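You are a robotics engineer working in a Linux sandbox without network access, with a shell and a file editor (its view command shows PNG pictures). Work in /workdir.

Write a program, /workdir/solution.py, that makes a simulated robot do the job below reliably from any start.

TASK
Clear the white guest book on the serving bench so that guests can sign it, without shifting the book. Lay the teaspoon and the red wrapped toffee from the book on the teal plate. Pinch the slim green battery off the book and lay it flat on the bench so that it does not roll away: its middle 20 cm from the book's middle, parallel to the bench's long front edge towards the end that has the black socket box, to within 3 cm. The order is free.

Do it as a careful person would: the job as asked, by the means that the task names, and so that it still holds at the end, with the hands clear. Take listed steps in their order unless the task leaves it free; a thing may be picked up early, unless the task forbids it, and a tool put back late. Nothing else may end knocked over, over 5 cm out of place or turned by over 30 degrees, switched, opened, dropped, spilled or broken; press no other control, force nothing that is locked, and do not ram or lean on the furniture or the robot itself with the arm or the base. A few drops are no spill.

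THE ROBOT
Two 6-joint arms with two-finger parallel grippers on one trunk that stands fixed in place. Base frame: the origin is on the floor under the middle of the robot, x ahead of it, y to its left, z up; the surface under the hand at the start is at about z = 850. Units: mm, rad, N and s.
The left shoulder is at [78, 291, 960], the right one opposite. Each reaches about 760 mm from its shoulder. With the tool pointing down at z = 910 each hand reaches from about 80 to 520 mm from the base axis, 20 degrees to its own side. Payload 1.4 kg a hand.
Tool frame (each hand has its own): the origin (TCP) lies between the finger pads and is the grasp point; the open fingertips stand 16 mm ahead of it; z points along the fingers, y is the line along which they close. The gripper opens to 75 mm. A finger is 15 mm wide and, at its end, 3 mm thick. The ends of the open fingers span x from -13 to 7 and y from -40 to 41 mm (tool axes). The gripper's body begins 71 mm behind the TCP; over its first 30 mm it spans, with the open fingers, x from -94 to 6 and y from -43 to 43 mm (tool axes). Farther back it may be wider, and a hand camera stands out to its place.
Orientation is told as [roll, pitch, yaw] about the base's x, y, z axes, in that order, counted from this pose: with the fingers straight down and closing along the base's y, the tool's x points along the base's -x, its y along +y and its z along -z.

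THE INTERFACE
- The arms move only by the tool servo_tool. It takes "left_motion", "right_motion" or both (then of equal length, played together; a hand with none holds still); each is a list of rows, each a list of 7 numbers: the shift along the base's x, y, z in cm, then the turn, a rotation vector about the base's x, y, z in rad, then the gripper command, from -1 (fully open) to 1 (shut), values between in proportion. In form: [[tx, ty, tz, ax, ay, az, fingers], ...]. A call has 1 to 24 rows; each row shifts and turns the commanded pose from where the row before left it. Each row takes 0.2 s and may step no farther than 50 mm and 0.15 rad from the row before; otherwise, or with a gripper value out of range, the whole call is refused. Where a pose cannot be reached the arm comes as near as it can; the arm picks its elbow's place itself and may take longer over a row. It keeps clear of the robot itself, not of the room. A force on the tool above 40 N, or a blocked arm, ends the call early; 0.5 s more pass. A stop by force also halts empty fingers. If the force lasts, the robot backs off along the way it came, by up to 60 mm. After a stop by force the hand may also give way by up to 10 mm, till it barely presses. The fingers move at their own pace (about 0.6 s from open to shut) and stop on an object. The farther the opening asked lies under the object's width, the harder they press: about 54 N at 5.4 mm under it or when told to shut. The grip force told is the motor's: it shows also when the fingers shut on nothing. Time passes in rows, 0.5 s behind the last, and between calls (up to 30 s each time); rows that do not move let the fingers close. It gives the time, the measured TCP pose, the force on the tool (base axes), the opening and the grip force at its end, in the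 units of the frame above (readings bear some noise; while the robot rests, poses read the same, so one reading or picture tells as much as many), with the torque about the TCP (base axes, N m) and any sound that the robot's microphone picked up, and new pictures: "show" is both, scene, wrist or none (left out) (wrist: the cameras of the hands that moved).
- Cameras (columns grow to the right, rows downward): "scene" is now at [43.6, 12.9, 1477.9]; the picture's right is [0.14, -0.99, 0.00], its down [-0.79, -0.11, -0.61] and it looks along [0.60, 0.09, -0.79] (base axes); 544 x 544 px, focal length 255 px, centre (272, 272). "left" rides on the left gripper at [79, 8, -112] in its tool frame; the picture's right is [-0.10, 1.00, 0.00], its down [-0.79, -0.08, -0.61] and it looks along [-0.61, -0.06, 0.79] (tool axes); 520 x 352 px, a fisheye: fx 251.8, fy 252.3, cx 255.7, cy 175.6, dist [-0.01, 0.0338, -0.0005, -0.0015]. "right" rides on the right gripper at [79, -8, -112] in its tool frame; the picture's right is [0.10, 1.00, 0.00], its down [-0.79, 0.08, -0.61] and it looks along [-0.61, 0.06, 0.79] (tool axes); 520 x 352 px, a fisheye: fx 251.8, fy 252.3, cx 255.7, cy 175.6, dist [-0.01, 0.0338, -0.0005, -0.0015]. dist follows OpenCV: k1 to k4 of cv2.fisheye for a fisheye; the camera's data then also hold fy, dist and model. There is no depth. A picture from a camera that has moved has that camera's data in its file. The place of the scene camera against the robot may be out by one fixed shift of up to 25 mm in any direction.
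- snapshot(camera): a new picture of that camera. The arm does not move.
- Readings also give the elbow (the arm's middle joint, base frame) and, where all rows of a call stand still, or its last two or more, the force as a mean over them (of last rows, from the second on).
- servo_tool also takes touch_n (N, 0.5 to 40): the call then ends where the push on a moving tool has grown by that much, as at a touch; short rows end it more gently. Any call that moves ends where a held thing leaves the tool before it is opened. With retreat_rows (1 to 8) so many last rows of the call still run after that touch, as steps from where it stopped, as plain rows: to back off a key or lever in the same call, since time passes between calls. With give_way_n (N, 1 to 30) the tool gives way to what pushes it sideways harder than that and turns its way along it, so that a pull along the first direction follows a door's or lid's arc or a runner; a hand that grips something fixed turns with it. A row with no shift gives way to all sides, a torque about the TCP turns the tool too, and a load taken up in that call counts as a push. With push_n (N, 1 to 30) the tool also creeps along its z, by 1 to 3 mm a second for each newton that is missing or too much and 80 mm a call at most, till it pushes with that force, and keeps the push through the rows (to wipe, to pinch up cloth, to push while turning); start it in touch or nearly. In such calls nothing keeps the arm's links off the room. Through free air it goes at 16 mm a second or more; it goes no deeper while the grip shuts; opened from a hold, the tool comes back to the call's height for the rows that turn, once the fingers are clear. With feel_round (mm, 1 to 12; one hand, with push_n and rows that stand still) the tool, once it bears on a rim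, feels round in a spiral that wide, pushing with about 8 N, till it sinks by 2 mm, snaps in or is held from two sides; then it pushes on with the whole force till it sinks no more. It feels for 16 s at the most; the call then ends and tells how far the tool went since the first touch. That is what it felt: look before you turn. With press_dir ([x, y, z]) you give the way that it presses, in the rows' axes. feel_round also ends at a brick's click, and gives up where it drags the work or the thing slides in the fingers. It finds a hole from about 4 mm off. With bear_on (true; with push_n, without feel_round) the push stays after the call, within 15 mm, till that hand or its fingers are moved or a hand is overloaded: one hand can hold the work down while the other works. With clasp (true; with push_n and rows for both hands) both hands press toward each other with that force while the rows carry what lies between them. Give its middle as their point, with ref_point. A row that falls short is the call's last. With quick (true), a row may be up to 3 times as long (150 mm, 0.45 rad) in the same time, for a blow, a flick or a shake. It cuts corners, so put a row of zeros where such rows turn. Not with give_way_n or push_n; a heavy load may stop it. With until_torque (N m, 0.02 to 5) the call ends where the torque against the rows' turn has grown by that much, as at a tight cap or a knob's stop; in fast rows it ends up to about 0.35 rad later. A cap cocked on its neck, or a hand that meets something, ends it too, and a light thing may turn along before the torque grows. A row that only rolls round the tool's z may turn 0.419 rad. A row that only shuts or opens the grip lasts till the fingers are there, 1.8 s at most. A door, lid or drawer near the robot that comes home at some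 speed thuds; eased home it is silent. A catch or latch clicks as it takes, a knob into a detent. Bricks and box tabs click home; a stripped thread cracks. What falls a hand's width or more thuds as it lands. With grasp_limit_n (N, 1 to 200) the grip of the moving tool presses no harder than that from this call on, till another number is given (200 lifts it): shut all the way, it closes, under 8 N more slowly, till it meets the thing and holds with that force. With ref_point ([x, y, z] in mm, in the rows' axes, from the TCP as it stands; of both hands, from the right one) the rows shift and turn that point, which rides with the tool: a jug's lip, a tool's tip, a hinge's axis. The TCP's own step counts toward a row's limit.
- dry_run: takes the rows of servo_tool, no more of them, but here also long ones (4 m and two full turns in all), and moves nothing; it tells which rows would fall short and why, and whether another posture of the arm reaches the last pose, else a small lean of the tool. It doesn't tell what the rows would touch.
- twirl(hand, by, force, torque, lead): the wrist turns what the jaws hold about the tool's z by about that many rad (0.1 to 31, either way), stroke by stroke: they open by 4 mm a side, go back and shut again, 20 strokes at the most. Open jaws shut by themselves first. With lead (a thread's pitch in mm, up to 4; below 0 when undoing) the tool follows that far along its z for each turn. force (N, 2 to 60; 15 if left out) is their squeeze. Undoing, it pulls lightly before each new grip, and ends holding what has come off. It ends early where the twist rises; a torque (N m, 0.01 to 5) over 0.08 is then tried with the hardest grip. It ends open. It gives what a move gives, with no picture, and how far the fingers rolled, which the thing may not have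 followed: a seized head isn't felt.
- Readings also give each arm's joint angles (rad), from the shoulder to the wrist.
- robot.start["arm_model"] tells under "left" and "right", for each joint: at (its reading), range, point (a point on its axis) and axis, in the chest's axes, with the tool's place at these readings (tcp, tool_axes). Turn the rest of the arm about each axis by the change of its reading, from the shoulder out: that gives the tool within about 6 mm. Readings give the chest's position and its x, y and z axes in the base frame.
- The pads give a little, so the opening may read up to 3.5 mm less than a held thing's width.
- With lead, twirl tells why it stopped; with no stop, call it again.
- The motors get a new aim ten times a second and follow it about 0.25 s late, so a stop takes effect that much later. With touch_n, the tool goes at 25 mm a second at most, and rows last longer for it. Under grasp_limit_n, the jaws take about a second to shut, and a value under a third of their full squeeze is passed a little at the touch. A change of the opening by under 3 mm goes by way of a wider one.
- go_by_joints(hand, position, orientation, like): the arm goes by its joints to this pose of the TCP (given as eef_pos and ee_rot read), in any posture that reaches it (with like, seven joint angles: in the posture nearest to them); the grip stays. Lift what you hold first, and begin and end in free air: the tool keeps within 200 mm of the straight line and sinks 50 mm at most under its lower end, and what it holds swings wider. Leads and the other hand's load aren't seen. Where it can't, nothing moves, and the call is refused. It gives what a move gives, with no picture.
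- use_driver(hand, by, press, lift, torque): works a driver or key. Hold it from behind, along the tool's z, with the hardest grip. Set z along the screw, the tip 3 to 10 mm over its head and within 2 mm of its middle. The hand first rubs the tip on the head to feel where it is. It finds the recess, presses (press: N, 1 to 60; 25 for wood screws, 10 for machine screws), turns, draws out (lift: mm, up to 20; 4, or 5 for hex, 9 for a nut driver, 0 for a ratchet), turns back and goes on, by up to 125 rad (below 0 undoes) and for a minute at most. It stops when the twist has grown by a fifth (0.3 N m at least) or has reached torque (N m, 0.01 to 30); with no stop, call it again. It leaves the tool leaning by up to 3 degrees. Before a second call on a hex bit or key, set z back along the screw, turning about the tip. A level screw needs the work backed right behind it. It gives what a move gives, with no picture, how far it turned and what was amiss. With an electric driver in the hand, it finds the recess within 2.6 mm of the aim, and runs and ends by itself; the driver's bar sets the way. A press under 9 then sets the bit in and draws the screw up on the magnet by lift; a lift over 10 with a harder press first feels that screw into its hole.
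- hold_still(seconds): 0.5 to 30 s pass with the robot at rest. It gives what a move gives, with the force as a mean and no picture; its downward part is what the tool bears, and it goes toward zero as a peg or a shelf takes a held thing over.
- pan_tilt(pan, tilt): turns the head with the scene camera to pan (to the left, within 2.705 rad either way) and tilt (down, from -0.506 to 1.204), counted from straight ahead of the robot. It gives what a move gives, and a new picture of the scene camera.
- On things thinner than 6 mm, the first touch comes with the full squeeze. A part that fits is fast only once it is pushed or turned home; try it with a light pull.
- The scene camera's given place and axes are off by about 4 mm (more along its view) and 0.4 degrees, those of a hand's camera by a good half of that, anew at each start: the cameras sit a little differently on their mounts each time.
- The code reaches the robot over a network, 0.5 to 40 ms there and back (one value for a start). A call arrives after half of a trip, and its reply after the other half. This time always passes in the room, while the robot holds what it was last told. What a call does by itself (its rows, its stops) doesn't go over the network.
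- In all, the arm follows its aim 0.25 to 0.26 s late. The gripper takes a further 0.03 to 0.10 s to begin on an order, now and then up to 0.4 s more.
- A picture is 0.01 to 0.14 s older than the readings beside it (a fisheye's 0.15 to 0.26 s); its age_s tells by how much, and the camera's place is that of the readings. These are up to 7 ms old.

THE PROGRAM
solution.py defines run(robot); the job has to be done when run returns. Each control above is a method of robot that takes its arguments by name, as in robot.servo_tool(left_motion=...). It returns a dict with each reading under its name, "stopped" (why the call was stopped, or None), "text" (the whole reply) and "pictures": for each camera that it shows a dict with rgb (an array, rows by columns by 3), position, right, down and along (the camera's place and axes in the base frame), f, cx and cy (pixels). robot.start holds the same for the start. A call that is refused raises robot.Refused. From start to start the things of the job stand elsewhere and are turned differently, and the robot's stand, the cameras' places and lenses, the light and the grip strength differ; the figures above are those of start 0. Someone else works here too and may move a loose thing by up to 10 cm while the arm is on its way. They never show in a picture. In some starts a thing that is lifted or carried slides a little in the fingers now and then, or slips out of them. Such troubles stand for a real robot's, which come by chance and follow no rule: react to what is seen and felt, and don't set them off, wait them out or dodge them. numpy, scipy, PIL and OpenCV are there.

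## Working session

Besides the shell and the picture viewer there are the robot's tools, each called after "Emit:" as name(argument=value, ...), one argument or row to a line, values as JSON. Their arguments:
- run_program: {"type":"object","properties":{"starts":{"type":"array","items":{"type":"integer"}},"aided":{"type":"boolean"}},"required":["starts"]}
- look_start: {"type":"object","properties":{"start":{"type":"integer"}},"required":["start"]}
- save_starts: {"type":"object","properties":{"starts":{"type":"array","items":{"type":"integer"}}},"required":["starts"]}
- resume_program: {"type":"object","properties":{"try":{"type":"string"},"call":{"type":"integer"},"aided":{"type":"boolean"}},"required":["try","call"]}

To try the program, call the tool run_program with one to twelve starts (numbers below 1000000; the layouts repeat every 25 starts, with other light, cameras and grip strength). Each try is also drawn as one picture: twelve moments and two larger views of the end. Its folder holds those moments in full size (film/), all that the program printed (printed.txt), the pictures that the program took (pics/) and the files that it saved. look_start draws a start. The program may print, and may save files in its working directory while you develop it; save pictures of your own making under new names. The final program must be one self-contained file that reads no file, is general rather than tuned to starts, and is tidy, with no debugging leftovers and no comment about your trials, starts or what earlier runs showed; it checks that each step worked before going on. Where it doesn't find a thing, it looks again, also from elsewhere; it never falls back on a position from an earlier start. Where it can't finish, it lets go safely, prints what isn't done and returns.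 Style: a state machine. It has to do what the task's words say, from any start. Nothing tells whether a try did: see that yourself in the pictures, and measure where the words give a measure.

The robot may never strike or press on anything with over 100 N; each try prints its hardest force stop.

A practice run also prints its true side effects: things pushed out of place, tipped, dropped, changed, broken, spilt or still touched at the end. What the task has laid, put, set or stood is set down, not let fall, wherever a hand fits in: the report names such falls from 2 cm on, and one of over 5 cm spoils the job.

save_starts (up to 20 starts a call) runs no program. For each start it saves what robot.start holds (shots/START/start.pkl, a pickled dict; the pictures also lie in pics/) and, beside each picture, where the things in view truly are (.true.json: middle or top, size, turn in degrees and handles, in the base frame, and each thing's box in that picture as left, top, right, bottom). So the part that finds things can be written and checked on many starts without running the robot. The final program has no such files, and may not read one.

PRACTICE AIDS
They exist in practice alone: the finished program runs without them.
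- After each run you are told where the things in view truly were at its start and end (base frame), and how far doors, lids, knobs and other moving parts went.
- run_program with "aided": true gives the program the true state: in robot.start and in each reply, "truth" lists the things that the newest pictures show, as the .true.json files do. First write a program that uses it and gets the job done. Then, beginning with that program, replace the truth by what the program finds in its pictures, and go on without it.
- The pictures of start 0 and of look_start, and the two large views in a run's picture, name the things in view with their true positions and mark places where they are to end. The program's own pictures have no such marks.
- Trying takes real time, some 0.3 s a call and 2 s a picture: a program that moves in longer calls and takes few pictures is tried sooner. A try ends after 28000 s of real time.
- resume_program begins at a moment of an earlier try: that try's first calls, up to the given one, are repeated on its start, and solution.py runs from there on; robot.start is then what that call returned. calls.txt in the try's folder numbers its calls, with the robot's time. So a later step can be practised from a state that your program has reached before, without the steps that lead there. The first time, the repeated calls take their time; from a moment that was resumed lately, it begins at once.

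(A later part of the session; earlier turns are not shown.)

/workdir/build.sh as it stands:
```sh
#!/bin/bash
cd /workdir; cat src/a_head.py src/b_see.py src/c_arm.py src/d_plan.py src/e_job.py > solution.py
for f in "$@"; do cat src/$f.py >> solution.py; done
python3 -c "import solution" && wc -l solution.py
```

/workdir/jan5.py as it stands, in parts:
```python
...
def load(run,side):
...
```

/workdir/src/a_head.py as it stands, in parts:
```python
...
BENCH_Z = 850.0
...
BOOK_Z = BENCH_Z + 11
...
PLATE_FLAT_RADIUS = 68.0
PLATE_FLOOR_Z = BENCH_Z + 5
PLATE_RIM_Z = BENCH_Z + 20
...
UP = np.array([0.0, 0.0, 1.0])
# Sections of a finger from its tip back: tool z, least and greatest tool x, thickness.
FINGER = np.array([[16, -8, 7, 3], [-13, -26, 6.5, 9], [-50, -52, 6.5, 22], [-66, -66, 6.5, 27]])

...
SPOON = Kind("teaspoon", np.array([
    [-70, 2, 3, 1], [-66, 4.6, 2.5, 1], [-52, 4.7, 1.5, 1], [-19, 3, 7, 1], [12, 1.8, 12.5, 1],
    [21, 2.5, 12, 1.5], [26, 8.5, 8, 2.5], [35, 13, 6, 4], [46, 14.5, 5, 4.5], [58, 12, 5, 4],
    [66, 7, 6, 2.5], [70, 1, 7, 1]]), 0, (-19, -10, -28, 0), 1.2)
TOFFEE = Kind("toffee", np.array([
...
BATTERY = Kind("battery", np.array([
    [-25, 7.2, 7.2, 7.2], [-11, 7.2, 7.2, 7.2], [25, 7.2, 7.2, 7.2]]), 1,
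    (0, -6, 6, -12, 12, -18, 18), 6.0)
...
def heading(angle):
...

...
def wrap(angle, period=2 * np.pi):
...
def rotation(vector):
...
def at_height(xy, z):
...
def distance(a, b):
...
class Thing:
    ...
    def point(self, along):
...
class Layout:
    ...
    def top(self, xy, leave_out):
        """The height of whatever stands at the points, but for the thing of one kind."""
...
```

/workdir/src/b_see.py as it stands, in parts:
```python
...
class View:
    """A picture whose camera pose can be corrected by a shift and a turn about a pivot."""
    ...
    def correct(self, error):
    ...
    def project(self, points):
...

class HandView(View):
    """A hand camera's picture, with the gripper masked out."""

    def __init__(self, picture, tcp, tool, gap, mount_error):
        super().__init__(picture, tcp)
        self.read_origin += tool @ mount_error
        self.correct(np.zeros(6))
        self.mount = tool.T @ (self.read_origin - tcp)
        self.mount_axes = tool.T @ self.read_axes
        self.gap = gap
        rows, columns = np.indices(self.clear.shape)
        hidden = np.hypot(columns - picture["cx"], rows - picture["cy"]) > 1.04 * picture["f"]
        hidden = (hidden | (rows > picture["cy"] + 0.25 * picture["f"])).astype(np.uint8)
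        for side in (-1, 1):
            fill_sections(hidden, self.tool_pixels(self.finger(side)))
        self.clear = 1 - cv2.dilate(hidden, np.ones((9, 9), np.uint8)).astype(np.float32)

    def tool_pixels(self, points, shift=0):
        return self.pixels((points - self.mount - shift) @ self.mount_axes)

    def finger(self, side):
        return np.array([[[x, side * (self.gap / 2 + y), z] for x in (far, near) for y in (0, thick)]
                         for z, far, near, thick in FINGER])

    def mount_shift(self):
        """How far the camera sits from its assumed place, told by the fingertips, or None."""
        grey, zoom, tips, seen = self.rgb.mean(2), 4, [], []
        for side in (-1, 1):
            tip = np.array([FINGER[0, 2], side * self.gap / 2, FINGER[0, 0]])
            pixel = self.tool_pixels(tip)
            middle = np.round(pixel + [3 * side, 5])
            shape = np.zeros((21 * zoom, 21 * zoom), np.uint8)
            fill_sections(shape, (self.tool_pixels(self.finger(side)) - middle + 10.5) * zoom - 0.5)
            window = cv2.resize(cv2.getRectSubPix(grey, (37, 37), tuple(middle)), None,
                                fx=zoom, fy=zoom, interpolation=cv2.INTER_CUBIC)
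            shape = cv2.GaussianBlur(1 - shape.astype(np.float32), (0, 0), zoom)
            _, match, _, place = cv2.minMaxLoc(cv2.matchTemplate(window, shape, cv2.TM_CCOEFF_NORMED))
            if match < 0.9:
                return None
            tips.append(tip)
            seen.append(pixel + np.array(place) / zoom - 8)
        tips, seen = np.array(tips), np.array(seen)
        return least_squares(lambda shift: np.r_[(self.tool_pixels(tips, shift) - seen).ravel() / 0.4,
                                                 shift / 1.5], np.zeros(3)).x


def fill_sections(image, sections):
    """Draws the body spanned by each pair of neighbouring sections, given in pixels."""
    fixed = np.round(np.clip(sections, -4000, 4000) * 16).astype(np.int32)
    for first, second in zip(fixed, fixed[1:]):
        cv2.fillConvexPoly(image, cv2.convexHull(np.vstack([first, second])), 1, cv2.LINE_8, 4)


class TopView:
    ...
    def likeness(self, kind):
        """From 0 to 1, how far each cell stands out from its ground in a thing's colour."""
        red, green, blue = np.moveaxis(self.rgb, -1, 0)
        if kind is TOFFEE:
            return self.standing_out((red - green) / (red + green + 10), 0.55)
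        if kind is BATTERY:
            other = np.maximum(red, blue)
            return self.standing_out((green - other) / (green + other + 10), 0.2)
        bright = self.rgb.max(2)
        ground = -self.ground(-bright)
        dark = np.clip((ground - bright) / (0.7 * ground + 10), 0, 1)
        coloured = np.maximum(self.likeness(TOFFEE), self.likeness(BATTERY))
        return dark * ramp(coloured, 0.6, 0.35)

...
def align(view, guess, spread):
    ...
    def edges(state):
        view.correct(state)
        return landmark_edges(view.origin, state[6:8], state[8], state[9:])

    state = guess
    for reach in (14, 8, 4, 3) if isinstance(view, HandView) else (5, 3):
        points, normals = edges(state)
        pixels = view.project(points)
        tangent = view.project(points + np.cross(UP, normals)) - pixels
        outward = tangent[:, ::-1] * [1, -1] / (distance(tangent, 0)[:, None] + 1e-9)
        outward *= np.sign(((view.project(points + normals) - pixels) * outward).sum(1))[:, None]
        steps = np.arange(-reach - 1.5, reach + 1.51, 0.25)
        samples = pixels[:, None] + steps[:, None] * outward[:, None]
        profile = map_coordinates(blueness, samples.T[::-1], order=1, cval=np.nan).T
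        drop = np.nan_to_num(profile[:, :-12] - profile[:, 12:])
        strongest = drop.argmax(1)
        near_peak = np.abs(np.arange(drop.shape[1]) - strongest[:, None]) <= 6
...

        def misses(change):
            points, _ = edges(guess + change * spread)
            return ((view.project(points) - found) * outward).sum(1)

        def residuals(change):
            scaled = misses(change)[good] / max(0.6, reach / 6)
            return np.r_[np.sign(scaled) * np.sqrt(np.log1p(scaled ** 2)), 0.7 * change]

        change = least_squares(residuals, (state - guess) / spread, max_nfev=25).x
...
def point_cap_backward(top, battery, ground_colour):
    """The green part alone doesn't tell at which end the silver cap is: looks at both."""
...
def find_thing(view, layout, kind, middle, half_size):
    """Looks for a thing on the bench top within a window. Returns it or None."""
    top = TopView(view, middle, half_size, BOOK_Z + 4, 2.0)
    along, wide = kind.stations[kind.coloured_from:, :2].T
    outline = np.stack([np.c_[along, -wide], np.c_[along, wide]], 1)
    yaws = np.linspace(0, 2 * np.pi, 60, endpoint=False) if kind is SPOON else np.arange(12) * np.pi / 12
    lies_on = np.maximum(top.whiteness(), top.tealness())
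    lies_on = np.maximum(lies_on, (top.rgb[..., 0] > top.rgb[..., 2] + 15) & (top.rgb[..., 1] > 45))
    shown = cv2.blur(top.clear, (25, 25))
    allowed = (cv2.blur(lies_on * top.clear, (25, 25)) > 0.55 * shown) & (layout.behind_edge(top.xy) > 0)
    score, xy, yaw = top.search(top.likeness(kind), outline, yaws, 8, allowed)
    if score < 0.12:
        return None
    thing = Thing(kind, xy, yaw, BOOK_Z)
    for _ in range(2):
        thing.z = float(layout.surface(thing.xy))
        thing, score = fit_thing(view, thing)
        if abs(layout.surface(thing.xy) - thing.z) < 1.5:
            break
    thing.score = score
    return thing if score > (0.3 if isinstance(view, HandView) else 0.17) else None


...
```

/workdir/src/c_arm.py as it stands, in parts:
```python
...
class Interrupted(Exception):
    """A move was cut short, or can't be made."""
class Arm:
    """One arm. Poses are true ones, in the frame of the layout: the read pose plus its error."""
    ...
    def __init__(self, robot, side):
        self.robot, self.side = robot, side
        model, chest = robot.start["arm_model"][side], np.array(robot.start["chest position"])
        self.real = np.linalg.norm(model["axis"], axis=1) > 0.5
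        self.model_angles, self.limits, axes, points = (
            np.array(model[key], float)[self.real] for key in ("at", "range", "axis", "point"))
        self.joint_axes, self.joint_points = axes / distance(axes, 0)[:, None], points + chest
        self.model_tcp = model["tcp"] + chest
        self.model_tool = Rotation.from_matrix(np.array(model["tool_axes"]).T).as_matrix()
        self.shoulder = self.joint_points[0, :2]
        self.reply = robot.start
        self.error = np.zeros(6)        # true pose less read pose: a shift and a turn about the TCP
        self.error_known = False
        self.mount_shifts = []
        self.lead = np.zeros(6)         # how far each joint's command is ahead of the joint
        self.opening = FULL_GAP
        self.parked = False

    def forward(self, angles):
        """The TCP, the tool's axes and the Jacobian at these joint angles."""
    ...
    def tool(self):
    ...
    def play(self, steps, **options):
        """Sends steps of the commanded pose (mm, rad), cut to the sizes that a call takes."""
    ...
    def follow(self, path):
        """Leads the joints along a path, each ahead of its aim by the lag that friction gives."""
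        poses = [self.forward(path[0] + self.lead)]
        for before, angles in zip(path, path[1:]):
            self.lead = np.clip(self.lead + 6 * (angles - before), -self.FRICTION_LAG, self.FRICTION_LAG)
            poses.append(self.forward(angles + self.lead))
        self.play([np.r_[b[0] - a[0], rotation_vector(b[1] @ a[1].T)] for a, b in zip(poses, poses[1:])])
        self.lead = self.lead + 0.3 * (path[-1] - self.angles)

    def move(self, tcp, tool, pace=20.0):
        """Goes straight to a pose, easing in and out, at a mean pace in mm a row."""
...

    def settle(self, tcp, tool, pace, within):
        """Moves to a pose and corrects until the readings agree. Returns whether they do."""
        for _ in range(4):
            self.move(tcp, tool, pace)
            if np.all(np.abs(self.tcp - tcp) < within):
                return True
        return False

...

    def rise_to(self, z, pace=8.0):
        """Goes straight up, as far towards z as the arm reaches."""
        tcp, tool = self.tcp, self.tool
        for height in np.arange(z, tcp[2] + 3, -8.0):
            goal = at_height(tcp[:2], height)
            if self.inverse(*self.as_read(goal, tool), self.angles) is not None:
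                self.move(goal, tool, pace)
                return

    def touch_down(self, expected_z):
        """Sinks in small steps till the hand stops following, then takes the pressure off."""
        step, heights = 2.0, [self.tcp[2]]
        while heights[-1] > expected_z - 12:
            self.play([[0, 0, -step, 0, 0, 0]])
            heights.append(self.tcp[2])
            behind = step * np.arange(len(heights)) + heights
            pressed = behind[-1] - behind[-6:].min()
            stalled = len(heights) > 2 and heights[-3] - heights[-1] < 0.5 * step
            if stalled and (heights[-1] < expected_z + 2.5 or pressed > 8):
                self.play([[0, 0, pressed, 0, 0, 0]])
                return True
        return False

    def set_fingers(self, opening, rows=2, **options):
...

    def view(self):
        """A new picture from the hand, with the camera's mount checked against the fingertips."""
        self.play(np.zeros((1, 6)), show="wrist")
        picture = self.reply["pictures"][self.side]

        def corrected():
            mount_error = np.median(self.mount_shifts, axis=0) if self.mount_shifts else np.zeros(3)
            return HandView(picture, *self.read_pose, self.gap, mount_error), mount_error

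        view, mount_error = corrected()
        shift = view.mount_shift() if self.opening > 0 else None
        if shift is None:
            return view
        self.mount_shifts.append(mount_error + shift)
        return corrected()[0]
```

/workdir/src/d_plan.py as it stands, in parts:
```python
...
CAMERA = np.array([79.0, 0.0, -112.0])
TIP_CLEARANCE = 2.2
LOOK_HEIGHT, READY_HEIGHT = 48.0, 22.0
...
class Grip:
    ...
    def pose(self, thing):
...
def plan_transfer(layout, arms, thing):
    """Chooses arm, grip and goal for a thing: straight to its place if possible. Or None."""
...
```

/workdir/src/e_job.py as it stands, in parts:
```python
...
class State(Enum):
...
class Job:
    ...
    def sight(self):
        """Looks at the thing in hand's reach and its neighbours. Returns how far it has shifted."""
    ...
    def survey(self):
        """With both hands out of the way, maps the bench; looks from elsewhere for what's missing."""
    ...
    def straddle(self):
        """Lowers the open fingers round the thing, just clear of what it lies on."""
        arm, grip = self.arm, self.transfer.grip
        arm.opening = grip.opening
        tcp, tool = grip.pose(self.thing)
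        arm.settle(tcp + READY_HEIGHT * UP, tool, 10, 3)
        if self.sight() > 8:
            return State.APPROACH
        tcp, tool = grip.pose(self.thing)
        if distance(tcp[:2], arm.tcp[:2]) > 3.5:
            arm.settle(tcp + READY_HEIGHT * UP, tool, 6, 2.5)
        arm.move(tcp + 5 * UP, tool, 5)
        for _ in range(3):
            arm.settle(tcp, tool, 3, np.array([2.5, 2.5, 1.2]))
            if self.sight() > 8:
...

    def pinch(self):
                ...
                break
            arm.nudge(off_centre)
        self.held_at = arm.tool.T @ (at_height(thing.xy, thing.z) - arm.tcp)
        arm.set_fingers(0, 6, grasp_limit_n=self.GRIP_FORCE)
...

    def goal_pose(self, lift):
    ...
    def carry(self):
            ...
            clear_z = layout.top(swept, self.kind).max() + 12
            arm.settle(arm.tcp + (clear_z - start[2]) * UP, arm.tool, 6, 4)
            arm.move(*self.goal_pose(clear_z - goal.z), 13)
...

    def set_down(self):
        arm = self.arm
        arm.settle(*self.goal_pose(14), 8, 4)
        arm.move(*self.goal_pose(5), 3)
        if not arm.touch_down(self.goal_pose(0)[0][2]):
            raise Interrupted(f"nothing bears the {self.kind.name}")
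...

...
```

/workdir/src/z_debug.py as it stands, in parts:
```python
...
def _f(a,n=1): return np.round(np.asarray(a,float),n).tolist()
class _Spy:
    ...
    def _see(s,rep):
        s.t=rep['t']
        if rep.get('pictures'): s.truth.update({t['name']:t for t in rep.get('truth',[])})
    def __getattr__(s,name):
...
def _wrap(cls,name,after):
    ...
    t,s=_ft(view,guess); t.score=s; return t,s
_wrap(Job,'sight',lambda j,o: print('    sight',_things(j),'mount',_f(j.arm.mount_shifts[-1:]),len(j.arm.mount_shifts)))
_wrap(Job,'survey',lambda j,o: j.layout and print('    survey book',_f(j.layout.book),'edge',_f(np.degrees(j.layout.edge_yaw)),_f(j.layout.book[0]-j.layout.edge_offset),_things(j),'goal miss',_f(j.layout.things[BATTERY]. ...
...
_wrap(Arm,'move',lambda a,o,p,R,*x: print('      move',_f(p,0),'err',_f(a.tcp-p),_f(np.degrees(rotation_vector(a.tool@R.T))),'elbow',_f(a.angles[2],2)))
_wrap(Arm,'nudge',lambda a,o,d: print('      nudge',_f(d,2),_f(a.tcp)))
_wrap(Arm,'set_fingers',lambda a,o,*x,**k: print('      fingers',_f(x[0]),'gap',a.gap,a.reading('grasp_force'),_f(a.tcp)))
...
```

View /workdir/pics/ov.png

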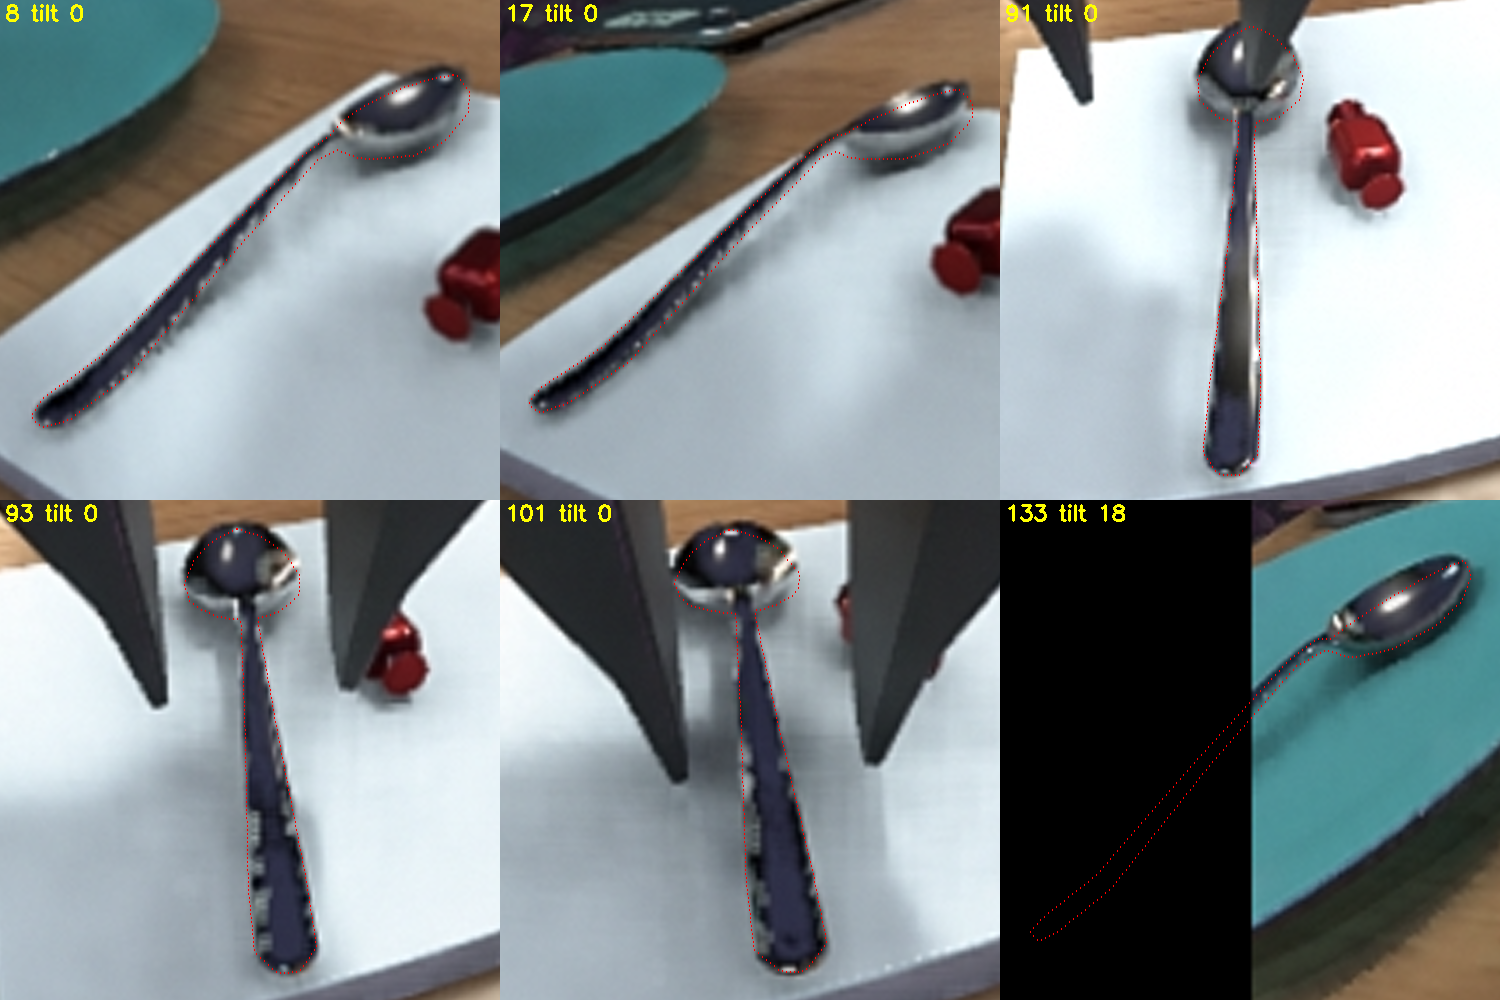

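```bash
cd /workdir; python3 - <<'E'
s=open('src/a_head.py').read()
s=s.replace('''    [21, 2.5, 12, 1.5], [26, 8.5, 8, 2.5], [35, 13, 6, 4], [46, 14.5, 5, 4.5], [58, 12, 5, 4],
    [66, 7, 6, 2.5], [70, 1, 7, 1]])''','''    [22, 2, 12.5, 1], [26, 7, 11.5, 1], [35, 12.5, 11, 1], [46, 14.5, 10.5, 1], [58, 12, 10, 1],
    [66, 7, 10, 1], [70, 1, 10, 1]])''')
s=s.replace("PLATE_FLOOR_Z = BENCH_Z + 5","PLATE_FLOOR_Z = BENCH_Z + 6")
open('src/a_head.py','w').write(s)
s=open('src/b_see.py').read()
a=s.index("class HandView"); b=s.index("def fill_sections")
s=s[:a]+'''class HandView(View):
    """A hand camera's picture, with the gripper masked out."""

    def __init__(self, picture, tcp, tool, gap, mount, mount_axes):
        super().__init__(picture, tcp)
        self.gap, self.mount, self.mount_axes = gap, mount, mount_axes
        self.read_origin, self.read_axes = tcp + tool @ mount, tool @ mount_axes
        self.correct(np.zeros(6))
        rows, columns = np.indices(self.clear.shape)
        hidden = np.hypot(columns - picture["cx"], rows - picture["cy"]) > 1.04 * picture["f"]
        hidden = (hidden | (rows > picture["cy"] + 0.25 * picture["f"])).astype(np.uint8)
        for side in (-1, 1):
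            fill_sections(hidden, self.tool_pixels(self.finger(side)))
        self.clear = 1 - cv2.dilate(hidden, np.ones((9, 9), np.uint8)).astype(np.float32)

    def tool_pixels(self, points, shift=0):
        return self.pixels((points - self.mount - shift) @ self.mount_axes)

    def finger(self, side):
        return np.array([[[x, side * (self.gap / 2 + y), z] for x in (far, near) for y in (0, thick)]
                         for z, far, near, thick in FINGER])

    def fitted_mount(self):
        """Where the camera truly sits on the hand, told by the fingertips' outlines, or None."""
        points, tangents, insides = [], [], []
        for side in (-1, 1):
            (far, _, inner, outer), (_, _, _, outer_back) = self.finger(side)[:2]
            for first, last, parts in ((inner, far, np.linspace(0.15, 0.8, 8)),
                                       (outer, outer_back, np.linspace(0.1, 0.7, 8)),
                                       (inner, outer, [0.4, 0.5, 0.6])):
                points += [first + part * (last - first) for part in parts]
                tangents += [(last - first) / distance(last, first)] * len(parts)
                insides += [(inner + outer_back) / 2] * len(parts)
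        points, tangents, insides = map(np.array, (points, tangents, insides))
        darkness, shift = -np.log(self.rgb.mean(2) + 60), np.zeros(3)
        for reach in (6, 3, 2):
            pixels = self.tool_pixels(points, shift)
            outward = image_normals(self.tool_pixels(points + tangents, shift) - pixels,
                                    pixels - self.tool_pixels(insides, shift))
            found, drop = find_edges(darkness, pixels, outward, reach)

            def misses(shift):
                return ((self.tool_pixels(points, shift) - found) * outward).sum(1)

            shift = least_squares(lambda shift: np.r_[softened(misses(shift)[drop > 0.2] / (reach / 5)),
                                                      shift / 2], shift).x
        agrees = (drop > 0.2) & (np.abs(misses(shift)) < 0.8)
        return self.mount + shift if agrees.reshape(2, -1).mean(1).min() > 0.7 else None


def image_normals(tangents, outward):
    normals = tangents[:, ::-1] * [1, -1] / (distance(tangents, 0)[:, None] + 1e-9)
    return normals * np.sign((normals * outward).sum(1))[:, None]


def find_edges(image, pixels, outward, reach):
    """Where the image drops most along each normal, and by how much; 0 where it is hidden."""
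    steps = np.arange(-reach - 1.5, reach + 1.51, 0.25)
    samples = pixels[:, None] + steps[:, None] * outward[:, None]
    profile = map_coordinates(image, samples.T[::-1], order=1, cval=np.nan).T
    drop = np.nan_to_num(profile[:, :-12] - profile[:, 12:])
    near_peak = np.abs(np.arange(drop.shape[1]) - drop.argmax(1)[:, None]) <= 6
    weight = np.maximum(drop - 0.7 * drop.max(1, keepdims=True), 0) * near_peak + 1e-9
    found = pixels + ((weight @ steps[6:-6]) / weight.sum(1))[:, None] * outward
    return found, drop.max(1) * np.isfinite(profile[:, np.abs(steps) <= 3.5]).all(1)


def softened(misses):
    """Residuals in which outliers count little."""
    return np.sign(misses) * np.sqrt(np.log1p(misses ** 2))


'''+s[b:]
a=s.index("        tangent = view.project(points + np.cross"); b=s.index("        def misses(change):")
s=s[:a]+'''        outward = image_normals(view.project(points + np.cross(UP, normals)) - pixels,
                                view.project(points + normals) - pixels)
        found, drop = find_edges(blueness, pixels, outward, reach)
        good = drop > 12

'''+s[b:]
s=s.replace('''            scaled = misses(change)[good] / max(0.6, reach / 6)
            return np.r_[np.sign(scaled) * np.sqrt(np.log1p(scaled ** 2)), 0.7 * change]
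''','''            return np.r_[softened(misses(change)[good] / max(0.6, reach / 6)), 0.7 * change]
''')
open('src/b_see.py','w').write(s)

s=open('src/c_arm.py').read()
s=s.replace('''        self.mount_shifts = []
''','''        camera, (tcp, tool) = View(robot.start["pictures"][side]), self.read_pose
        self.mount, self.mount_axes = tool.T @ (camera.origin - tcp), tool.T @ camera.axes
        self.fitted_mounts = []
''')
a=s.index("    def view(self):")
s=s[:a]+'''    def view(self):
        """A new picture from the hand, with the camera's mount checked against the fingertips."""
        self.play(np.zeros((1, 6)), show="wrist")
        seen = (self.reply["pictures"][self.side], *self.read_pose, self.gap)
        fitted = HandView(*seen, self.mount, self.mount_axes).fitted_mount() if self.gap > 24 else None
        if fitted is not None:
            self.fitted_mounts.append(fitted)
        mount = np.median(self.fitted_mounts, axis=0) if self.fitted_mounts else self.mount
        return HandView(*seen, mount, self.mount_axes)


'''
open('src/c_arm.py','w').write(s)
E
./build.sh; cat > t_mount.py <<'E'
import pickle,numpy as np,sys
import solution as S
np.set_printoptions(precision=2,suppress=True)
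def fit(start,rep,side):
    class R: pass
    R.start=start; a=S.Arm(R,side); a.reply=rep
    m=S.HandView(rep['pictures'][side],*a.read_pose,a.gap,a.mount,a.mount_axes).fitted_mount()
    return (None if m is None else m-a.mount),a
if __name__=='__main__':
  for side in ('left','right'):
    out=[];M=[]
    for i in range(40):
        st=pickle.load(open(f'shots/{i}/start.pkl','rb')); m,a=fit(st,st,side); M.append(a.mount)
        if m is not None: out.append(m)
    print(side,len(out),np.mean(out,0),np.std(out,0),'nominal',np.mean(M,0),np.std(M,0))
  d=pickle.load(open('runs/007_start0/log.pkl','rb'))
  for side in ('left','right'): print('start',side,fit(d['start'],d['start'],side)[0])
  for i,(n,k,r) in enumerate(d['log']):
    for side in ('left','right'):
        if side in r.get('pictures',{}) and r[side+'_finger_gap']>24: print(i+1,side,r[side+'_finger_gap'],fit(d['start'],r,side)[0])
E
python3 t_mount.py
```

```text
1119 solution.py
left 17 [1.14 0.49 0.39] [2.02 1.12 1.85] nominal [  79.56    7.58 -111.07] [0.93 0.82 0.19]
right 9 [-0.48 -1.1   2.01] [1.69 1.11 2.74] nominal [  79.69   -7.81 -112.31] [0.89 1.   0.18]
start left [-2.43  1.5   0.94]
start right None
8 right 36.1 None
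13 right 36.1 None
17 right 36.1 [-1.72 -3.42  2.61]
25 right 35.9 None
28 right 35.9 None
35 right 36.2 None
39 right 36.2 None
46 right 36.1 None
51 right 36.1 None
56 right 36.1 None
64 right 36.1 None
67 right 36.1 None
71 right 36.1 None
79 right 35.8 None
84 right 35.8 None
91 left 28.3 None
93 left 28.3 None
95 left 28.3 None
97 left 28.3 [-1.31  1.49 -1.03]
101 left 28.3 [-2.23  1.46  1.75]
128 left 36.9 [-2.51  1.5   1.68]
130 left 36.9 [-2.47  1.5   1.94]
133 left 36.9 [-2.5   1.49  1.89]
```

```bash
cd /workdir; cat > t_m2.py <<'E'
import pickle,numpy as np,sys,re
import solution as S, t_mount
np.set_printoptions(precision=1,suppress=True,linewidth=200)
src=open('solution.py').read().replace("        return self.mount + shift if agrees","        print(shift); print(misses(shift).reshape(2,-1)); print(drop.reshape(2,-1))\n        return self.mount + shift if agrees")
exec(compile(src,'s','exec'),S.__dict__)
d=pickle.load(open('runs/007_start0/log.pkl','rb'))
for n,side in ((13,'right'),(17,'right'),(28,'right'),(130,'left'),(97,'left')): print(n); t_mount.fit(d['start'],d['log'][n-1][2],side)
E
python3 t_m2.py
```

```text
13
[-1.7 -3.4  3.1]
[[ 1.   1.   0.9  0.9  1.   1.   0.9  0.8 -0.2 -0.   0.1  0.1  0.3  0.4  0.4  0.2 -0.7 -0.8 -0.9]
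 [ 0.3 -0.1  0.2  0.   0.1  0.2  0.5  0.7 -0.2 -0.   0.   0.1  0.2  0.3  0.2  0.  -1.  -1.2 -1.4]]
[[0.9 0.9 0.9 0.9 0.8 0.8 0.7 0.7 0.9 0.9 0.9 0.9 0.9 0.9 0.9 0.6 0.9 1.  0.9]
 [1.  1.  1.  0.9 1.  1.  0.9 0.9 1.  1.1 1.1 1.1 1.1 1.1 1.1 0.9 1.  1.  1. ]]
17
[-1.7 -3.4  2.6]
[[ 0.9  0.9  1.   0.9  1.   0.7  0.6  0.7 -0.1  0.   0.1  0.3  0.4  0.6  0.6  0.7 -0.3 -0.4 -0.5]
 [ 0.2 -0.1  0.1  0.1  0.2  0.4  0.7  0.9 -0.2  0.   0.   0.1  0.1  0.3  0.2  0.4 -0.8 -1.  -1.2]]
[[0.6 0.6 0.6 0.5 0.4 0.5 0.6 0.6 0.7 0.8 0.8 0.9 0.9 0.9 0.8 0.9 0.7 0.7 0.8]
 [0.4 0.5 0.6 0.6 0.8 0.8 0.8 0.9 0.8 0.8 0.8 0.8 0.8 0.9 1.  1.  0.7 0.7 0.7]]
28
[-1.9 -3.4  3.2]
[[ 1.1  1.1  1.2  1.1  1.2  1.1  1.   1.  -0.3 -0.   0.1  0.   0.2  0.3  0.4  0.4 -0.5 -0.6 -0.7]
 [ 0.4  0.   0.3  0.1  0.2  0.3  0.6  0.8 -0.1  0.   0.1  0.1  0.2  0.3  0.2  0.4 -0.8 -1.  -1.2]]
[[0.9 0.9 0.8 0.8 0.8 0.8 0.7 0.7 0.9 0.9 0.9 0.9 0.9 1.  0.9 0.9 0.8 0.9 0.9]
 [1.  1.  1.  0.9 1.  1.  0.9 0.9 1.1 1.1 1.1 1.1 1.1 1.1 1.1 1.1 1.  1.  1. ]]
130
[-2.5  1.5  1.9]
[[ 0.1 -0.   0.1  0.   0.   0.2  0.1  0.5 -0.2 -0.1 -0.1  0.1  0.   0.1  0.4  0.3 -1.3 -1.4 -1.5]
 [ 0.1  0.1  0.1  0.  -0.2  0.5  0.3  0.5 -0.  -0.3 -0.1  0.2  0.1  0.4  0.2  0.3 -1.4 -1.5 -1.6]]
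[[0.8 0.8 0.8 0.8 0.8 0.8 0.8 0.8 0.9 1.  0.9 1.  1.  1.  1.  1.  1.  1.  1. ]
 [1.1 1.1 1.  0.9 0.8 0.8 0.8 0.8 1.1 1.1 1.1 1.1 1.1 1.1 1.1 1.1 0.9 1.  1. ]]
97
[-1.3  1.5 -1. ]
[[ 0.8  0.3  0.4  0.7  0.2 -0.  -0.7 -0.7 -0.3  0.3  0.7  1.5  2.1  2.2  1.3  0.4 -0.1 -0.2 -0.3]
 [ 0.4  0.3  0.3  0.6  0.6  0.7  0.9  1.   0.1  0.1  0.3  0.3  0.4  0.6  0.9  0.5 -0.5 -0.7 -0.8]]
[[0.6 0.4 0.3 0.2 0.3 0.3 0.4 0.5 0.4 0.3 0.5 0.1 0.  0.  0.2 0.5 0.8 0.9 1. ]
 [1.  1.  1.  1.  0.9 0.8 0.7 0.6 1.1 1.  1.  1.1 1.1 1.1 1.1 1.1 1.1 1.1 1.1]]
```

```bash
cd /workdir; python3 - <<'E'
s=open('src/a_head.py').read()
s=s.replace("[[16, -8, 7, 3], [-13, -26, 6.5, 9],","[[16.7, -8, 7, 2.7], [-13, -26, 6.5, 8.6],")
open('src/a_head.py','w').write(s)
s=open('src/b_see.py').read()
s=s.replace("np.linspace(0.15, 0.8, 8)","np.linspace(0.15, 0.4, 3)").replace("(np.abs(misses(shift)) < 0.8)","(np.abs(misses(shift)) < 1)").replace(".mean(1).min() > 0.7",".mean(1).min() > 0.8")
open('src/b_see.py','w').write(s)
E
./build.sh; python3 t_m2.py | grep -v "^ *\[\[* *0\.[3-9] 0" | head -30; python3 t_mount.py
```

```text
1119 solution.py
13
[-2.2 -3.4  3.6]
[[ 0.9  0.9  0.9 -0.3 -0.1  0.  -0.   0.1  0.2  0.2 -0.1  0.2  0.1  0. ]
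 [ 0.5  0.1  0.3 -0.2 -0.  -0.   0.1  0.1  0.2  0.1 -0.1 -0.1 -0.3 -0.4]]
 [1.  1.  0.9 1.1 1.1 1.1 1.1 1.1 1.1 1.1 0.9 1.  1.  1. ]]
17
[-2.2 -3.4  3.4]
[[ 0.7  0.8  0.9 -0.3 -0.2 -0.2 -0.   0.1  0.2  0.2  0.3  0.3  0.2  0.1]
 [ 0.3 -0.   0.2 -0.2 -0.1 -0.1 -0.  -0.   0.1 -0.   0.2 -0.2 -0.3 -0.5]]
28
[-2.4 -3.3  4. ]
[[ 1.   1.   1.  -0.3 -0.1  0.  -0.1  0.   0.1  0.2  0.1  0.2  0.1  0. ]
 [ 0.5  0.2  0.4 -0.2 -0.1 -0.   0.   0.   0.2 -0.   0.2 -0.  -0.3 -0.4]]
 [1.  1.  0.9 1.1 1.1 1.1 1.1 1.1 1.1 1.1 1.1 1.  1.1 1. ]]
130
[-2.8  1.5  1.7]
[[ 0.6  0.4  0.5 -0.  -0.1 -0.1  0.1  0.   0.   0.2  0.2  0.1 -0.  -0.1]
 [ 0.3  0.2  0.2 -0.1 -0.2  0.   0.2 -0.1  0.1  0.2  0.2 -0.  -0.2 -0.3]]
 [1.1 1.1 1.  1.1 1.1 1.1 1.1 1.1 1.1 1.1 1.1 0.9 0.9 1. ]]
97
[-2.1  1.4  0.8]
[[ 0.6  0.   0.4 -0.3  0.3  0.7  1.3  1.9  2.   1.1 -0.1  0.2  0.1 -0. ]
 [ 0.3  0.1  0.3 -0.2 -0.1  0.1 -0.   0.   0.3  0.5  0.  -0.1 -0.3 -0.4]]
 [1.  1.  1.  1.1 1.  1.1 1.1 1.1 1.1 1.1 1.1 1.1 1.1 1.1]]
left 15 [0.58 0.36 1.01] [1.95 1.3  1.96] nominal [  79.56    7.58 -111.07] [0.93 0.82 0.19]
right 8 [-0.95 -0.5   3.41] [1.47 1.39 2.28] nominal [  79.69   -7.81 -112.31] [0.89 1.   0.18]
start left [-2.81  1.45  1.67]
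start right None
8 right 36.1 None
13 right 36.1 [-2.17 -3.37  3.57]
17 right 36.1 [-2.17 -3.38  3.4 ]
25 right 35.9 [-2.56 -3.34  4.2 ]
28 right 35.9 [-2.42 -3.34  4.  ]
35 right 36.2 [-2.04 -3.4   3.26]
39 right 36.2 [-1.99 -3.4   3.28]
46 right 36.1 [-2.17 -3.38  3.46]
51 right 36.1 [-2.1  -3.39  3.45]
56 right 36.1 [-2.1  -3.4   3.28]
64 right 36.1 [-2.15 -3.4   3.43]
67 right 36.1 [-2.18 -3.38  3.59]
71 right 36.1 [-2.1  -3.41  3.17]
79 right 35.8 None
84 right 35.8 [-2.63 -3.3   4.37]
91 left 28.3 None
93 left 28.3 None
95 left 28.3 None
97 left 28.3 None
101 left 28.3 [-2.5   1.47  1.28]
128 left 36.9 [-2.86  1.47  1.88]
130 left 36.9 [-2.76  1.48  1.68]
133 left 36.9 [-2.82  1.45  1.71]
```

```bash
cd /workdir; python3 - <<'E'
s=open('src/c_arm.py').read()
s=s.replace("self.lead = self.lead + 0.3 * (path[-1] - self.angles)","self.lead = self.lead + 0.6 * (path[-1] - self.angles)")
a=s.index("    def settle("); b=s.index("    def rise_to(")
s=s[:a]+'''    def shift(self, step):
        """Shifts the commanded pose without turning it, which the joints follow most evenly."""
        before = self.angles
        self.play([[*step, 0, 0, 0]])
        commanded = np.linalg.solve(self.forward(before)[2], [*step, 0, 0, 0])
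        self.lead = np.clip(self.lead + commanded - (self.angles - before),
                            -2 * self.FRICTION_LAG, 2 * self.FRICTION_LAG)

    def creep(self, tcp, within):
        """Closes in on a point in small shifts, sinking only while above it. Returns if it got there."""
        for _ in range(16):
            miss = tcp - self.tcp
            if np.all(np.abs(miss) < within):
                return True
            step = 0.65 * miss
            step[2] = max(step[2], -6 if distance(miss[:2], 0) < 3 else -2)
            self.shift(step)
        return False

'''+s[b:]
s=s.replace("            self.play([[0, 0, -step, 0, 0, 0]])","            self.shift(-step * UP)").replace("                self.play([[0, 0, pressed, 0, 0, 0]])","                self.shift(pressed * UP)")
open('src/c_arm.py','w').write(s)

s=open('src/d_plan.py').read()
s=s.replace("TIP_CLEARANCE = 2.2","TIP_CLEARANCE = 2.8")
open('src/d_plan.py','w').write(s)

s=open('src/b_see.py').read()
s=s.replace('''    if kind is BATTERY:
        thing = point_cap_backward(top, thing, np.median(top.rgb[shown_around], axis=0))
''','''    if kind is BATTERY and not isinstance(view, HandView):
        thing = point_cap_backward(top, thing, np.median(top.rgb[shown_around], axis=0))
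''')
s=s.replace('''    thing = Thing(kind, xy, yaw, BOOK_Z)
''','''    if kind is not SPOON and kind in layout.things:
        known = layout.things[kind]
        if abs(wrap(yaw - known.yaw)) > np.pi / 2:
            xy, yaw = xy + (along[0] + along[-1]) * heading(yaw), yaw + np.pi
    thing = Thing(kind, xy, yaw, BOOK_Z)
''')
open('src/b_see.py','w').write(s)

s=open('src/e_job.py').read()
a=s.index("        arm.settle(tcp + READY_HEIGHT * UP, tool, 10, 3)"); b=s.index("        self.held_at = arm.tool.T @")
s=s[:a]+'''        arm.move(tcp + READY_HEIGHT * UP, tool, 7)
        if self.sight() > 8:
            return State.APPROACH
        for _ in range(3):
            arm.creep(grip.pose(self.thing)[0], np.array([2, 2, 1.2]))
            if self.sight() > 8:
                arm.rise_to(tcp[2] + READY_HEIGHT + 10)
                return State.APPROACH
            tcp, tool = grip.pose(self.thing)
            if distance(tcp[:2], arm.tcp[:2]) < 4 and abs(tcp[2] - arm.tcp[2]) < 1.8:
                return State.PINCH
        raise Interrupted(f"the fingers don't get round the {self.kind.name}")

    def pinch(self):
        """Centres the fingers, so that closing doesn't push the thing, and shuts them."""
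        arm = self.arm
        for _ in range(10):
            thing, line = self.thing, arm.tool[:, 1]
            off_centre = (at_height(thing.point(self.transfer.grip.along), thing.z + 7) - arm.tcp) @ line
            if abs(off_centre) < (0.4 if self.kind is SPOON else 1.2):
                break
            arm.shift(np.clip(off_centre, -1, 1) * line)
            self.sight()
'''+s[b:]
s=s.replace("arm.settle(arm.tcp + (clear_z - start[2]) * UP, arm.tool, 6, 4)","arm.rise_to(arm.tcp[2] + clear_z - start[2], 5)")
s=s.replace('''        arm.settle(*self.goal_pose(14), 8, 4)
        arm.move(*self.goal_pose(5), 3)
''','''        arm.move(*self.goal_pose(18), 6)
        arm.creep(self.goal_pose(4)[0], 2)
''')
open('src/e_job.py','w').write(s)

s=open('src/z_debug.py').read()
s=s.replace("'mount',_f(j.arm.mount_shifts[-1:]),len(j.arm.mount_shifts)","'mount',_f([m-j.arm.mount for m in j.arm.fitted_mounts[-1:]]),len(j.arm.fitted_mounts)")
s=s.replace("_wrap(Arm,'nudge',lambda a,o,d: print('      nudge',_f(d,2),_f(a.tcp)))","_wrap(Arm,'shift',lambda a,o,d: print('        shift',_f(d),_f(a.tcp)))\n_wrap(Arm,'creep',lambda a,o,p,w: print('      creep',o,'err',_f(a.tcp-p)))")
s=s.replace("        if rep.get('pictures'): s.truth.update(","        s.truth.update(")
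open('src/z_debug.py','w').write(s)
E
cat > src/x_spoon.py <<'E'


def run(robot):
    spy=_Spy(robot); job=Job(spy)
    def T(tag):
        t=spy.truth['teaspoon']; print('##',tag,t['centre'],t['yaw'],'tilt',t['tilt'],'gap',job.arm.gap,'bat',spy.truth['aa battery']['tilt'])
    try:
        job.survey(); job.kind=SPOON
        for along,roll in TRIALS:
            object.__setattr__(SPOON,'pinches',(along,))
            job.transfer=plan_transfer(job.layout,job.arms,job.thing); arm=job.arm
            st=State.APPROACH
            while st is not State.PINCH: st=getattr(job,st.name.lower())()
            T(f'---- along {along} roll {roll}')
            job.pinch(); T('pinched')
            p,R=arm.tcp,arm.tool
            arm.rise_to(p[2]+14,4); T('lifted')
            ax=at_height(heading(job.thing.yaw),0); Q=rotation(np.radians(roll)*ax)
            arm.move(p+14*UP,Q@R,4); T('rolled')
            arm.creep(p+3*UP,2); T('low')
            arm.touch_down(p[2]); T('down')
            w=arm.gap; arm.set_fingers(w+5,5); T('open'); arm.set_fingers(w+20,3); arm.rise_to(p[2]+35); T('off')
            job.held_at=None
    finally: _pk.dump(dict(start=robot.start,log=_LOG,ev=_EV),open('log.pkl','wb'))
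TRIALS=[(46,0),(46,0),(46,3),(46,-3),(-19,0),(-19,0),(-35,0),(10,0)]
E
./build.sh z_debug x_spoon
```

```text
1209 solution.py
```

Emit:
run_program(
  starts=[0],
  aided=true,
)

```text
start 0: the program ran to its end; ended at 269 s after 243 calls; force stops 0; side effects: none; picture: runs/011_start0/film.png
truly, at the start (base frame, mm): teaspoon middle [518.0, 143.0, 868.0], turned 0.0 degrees; side plate middle [518.0, 309.0, 860.0], turned 172.0 degrees; wrapped toffee middle [518.0, 88.0, 867.0], turned 0.0 degrees; aa battery middle [518.0, 13.0, 868.0], turned 0.0 degrees; serving bench left end top [510.0, 50.0, 850.0], turned 0.0 degrees; tea bag middle [675.0, -390.0, 853.0]; guest book middle [518.0, 73.0, 855.0], turned 0.0 degrees; tea bag middle [665.0, -465.0, 853.0]; top serving bench drawer middle [657.0, -250.0, 660.0], slid to 0.0 (shut 0.0, open 638.0); mug middle [730.0, -540.0, 897.0], turned -110.0 degrees; milk jug middle [830.0, -380.0, 900.0], turned -100.0 degrees
truly, at the end (base frame, mm): teaspoon middle [522.0, 140.0, 868.0], turned -3.0 degrees; side plate middle [518.0, 309.0, 860.0], turned 172.0 degrees; wrapped toffee middle [519.0, 89.0, 867.0], turned 0.0 degrees; aa battery middle [519.0, 12.0, 868.0], turned 0.0 degrees; serving bench left end top [510.0, 50.0, 850.0], turned 0.0 degrees; guest book middle [519.0, 75.0, 855.0], turned 0.0 degrees; kitchen scale tare button middle [674.0, 340.0, 869.0], slid to -0.0 (shut 0.0, open 2.0); white lantern door middle [802.0, 220.0, 942.0], turned to 0.0 degrees (shut 0.0, open 120.0); battery candle middle [850.0, 220.0, 897.0], turned 0.0 degrees; white lantern middle [850.0, 220.0, 977.0], turned -90.0 degrees; kitchen scale middle [760.0, 395.0, 859.0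], turned -90.0 degrees; washing-up bowl middle [875.0, 55.0, 880.0], turned 0.0 degrees; white lantern carry ring middle [850.0, 220.0, 1112.0], turned to 0.0 degrees (shut 0.0, open 95.0); tea bag middle [665.0, -465.0, 853.0]; tea bag middle [675.0, -390.0, 853.0]; wine glass middle [890.0, -90.0, 952.0], turned 0.0 degrees
truly, parts that move: top serving bench drawer slides from 0 (shut) to 638 (open) mm: 0 at the start, 0 to 0 on the way, 0 at the end; kitchen scale tare button slides from 0 (shut) to 2 (open) mm: -0 at the start, -0 to -0 on the way, -0 at the end; white lantern door turns from 0 (shut) to 120 (open) degrees: 0 at the start, 0 to 0 on the way, 0 at the end; white lantern carry ring turns from 0 (shut) to 95 (open) degrees: 0 at the start, 0 to 0 on the way, 0 at the end
 0) mount [[-2.7, 1.5, 1.6]] 41
        shift [-0.0, -0.4, 0.0] [528.7, 131.0, 881.3]
    align [-2.1, -8.4, 2.3] [1.7, -1.0, -0.8] plate [-0.3, 234.5] 58 35
    sight bat [519.7, 12.7] -4.6 z861 s0.78 (true [519.0, 12.0, 868.0] 0 tilt 21) | tea [523.8, 139.7] -2.9 z861 s0.48 (true [524.0, 139.0, 868.0] -2 tilt 5) | tof [518.5, 89.8] -1.3 z861 s0.85 (true [519.0, 89.0, 867.0] 0 tilt 0) mount [[-2.6, 1.5, 1.5]] 42
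        shift [-0.0, -0.5, -0.0] [528.5, 130.9, 881.3]
    align [-1.8, -7.8, 2.1] [1.7, -1.1, -0.7] plate [-0.4, 234.4] 58 35
    sight bat [519.7, 12.7] -4.6 z861 s0.77 (true [519.0, 12.0, 868.0] 0 tilt 21) | tea [523.8, 139.7] -2.7 z861 s0.50 (true [524.0, 139.0, 868.0] -2 tilt 5) | tof [518.5, 89.6] -1.9 z861 s0.85 (true [519.0, 89.0, 867.0] 0 tilt 0) mount [[-2.7, 1.5, 1.6]] 43
        shift [-0.0, -0.4, -0.0] [528.6, 131.3, 880.9]
    align [-1.7, -7.6, 2.1] [1.7, -1.1, -0.7] plate [-0.4, 234.4] 58 35
    sight bat [519.7, 12.7] -4.0 z861 s0.77 (true [519.0, 12.0, 868.0] 0 tilt 21) | tea [524.1, 139.7] -2.7 z861 s0.50 (true [524.0, 139.0, 868.0] -2 tilt 5) | tof [518.5, 89.6] -1.9 z861 s0.85 (true [519.0, 89.0, 867.0] 0 tilt 0) mount [[-2.7, 1.5, 1.5]] 44
      fingers 0.0 gap 4.7 28.3 [528.6, 131.3, 880.7]
## pinched [524.0, 140.0, 868.0] -3.0 tilt 0 gap 4.7 bat 21
      move [529.0, 131.0, 895.0] err [-0.2, 0.1, -1.6] [0.1, 0.4, -0.1] elbow 1.22
## lifted [524.0, 140.0, 880.0] -3.0 tilt 1 gap 4.7 bat 21
      move [529.0, 131.0, 895.0] err [1.0, -0.2, -1.8] [-0.0, -0.1, -0.0] elbow 1.23
## rolled [525.0, 139.0, 880.0] -3.0 tilt 0 gap 4.7 bat 21
        shift [-0.6, 0.1, -6.0] [528.2, 131.2, 887.5]
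        shift [0.3, 0.1, -2.5] [528.3, 131.8, 885.0]
      creep True err [-0.3, 0.5, 1.3]
## low [523.0, 140.0, 872.0] -3.0 tilt 0 gap 4.7 bat 21
        shift [-0.0, -0.0, -2.0] [528.3, 131.1, 884.6]
        shift [-0.0, -0.0, -2.0] [528.3, 132.0, 882.8]
        shift [-0.0, -0.0, -2.0] [528.4, 131.5, 882.8]
        shift [-0.0, -0.0, -2.0] [528.9, 131.2, 882.9]
        shift [0.0, 0.0, 5.9] [526.7, 132.3, 883.0]
      touch True z-expected 2.3 [12.4, 12.2, 6.8, 4.3, 3.9, 2.1, 2.1, 2.2, 2.3]
## down [522.0, 140.0, 870.0] -3.0 tilt 1 gap 4.7 bat 21
      fingers 9.7 gap 9.2 0.1 [527.3, 132.2, 883.4]
## open [522.0, 140.0, 868.0] -3.0 tilt 0 gap 9.2 bat 21
      fingers 24.7 gap 24.5 0.1 [527.4, 131.9, 883.6]
      move [527.0, 132.0, 916.0] err [2.1, 0.3, 1.8] [-0.0, -0.1, 0.1] elbow 1.15
## off [522.0, 140.0, 868.0] -3.0 tilt 0 gap 24.5 bat 21
```

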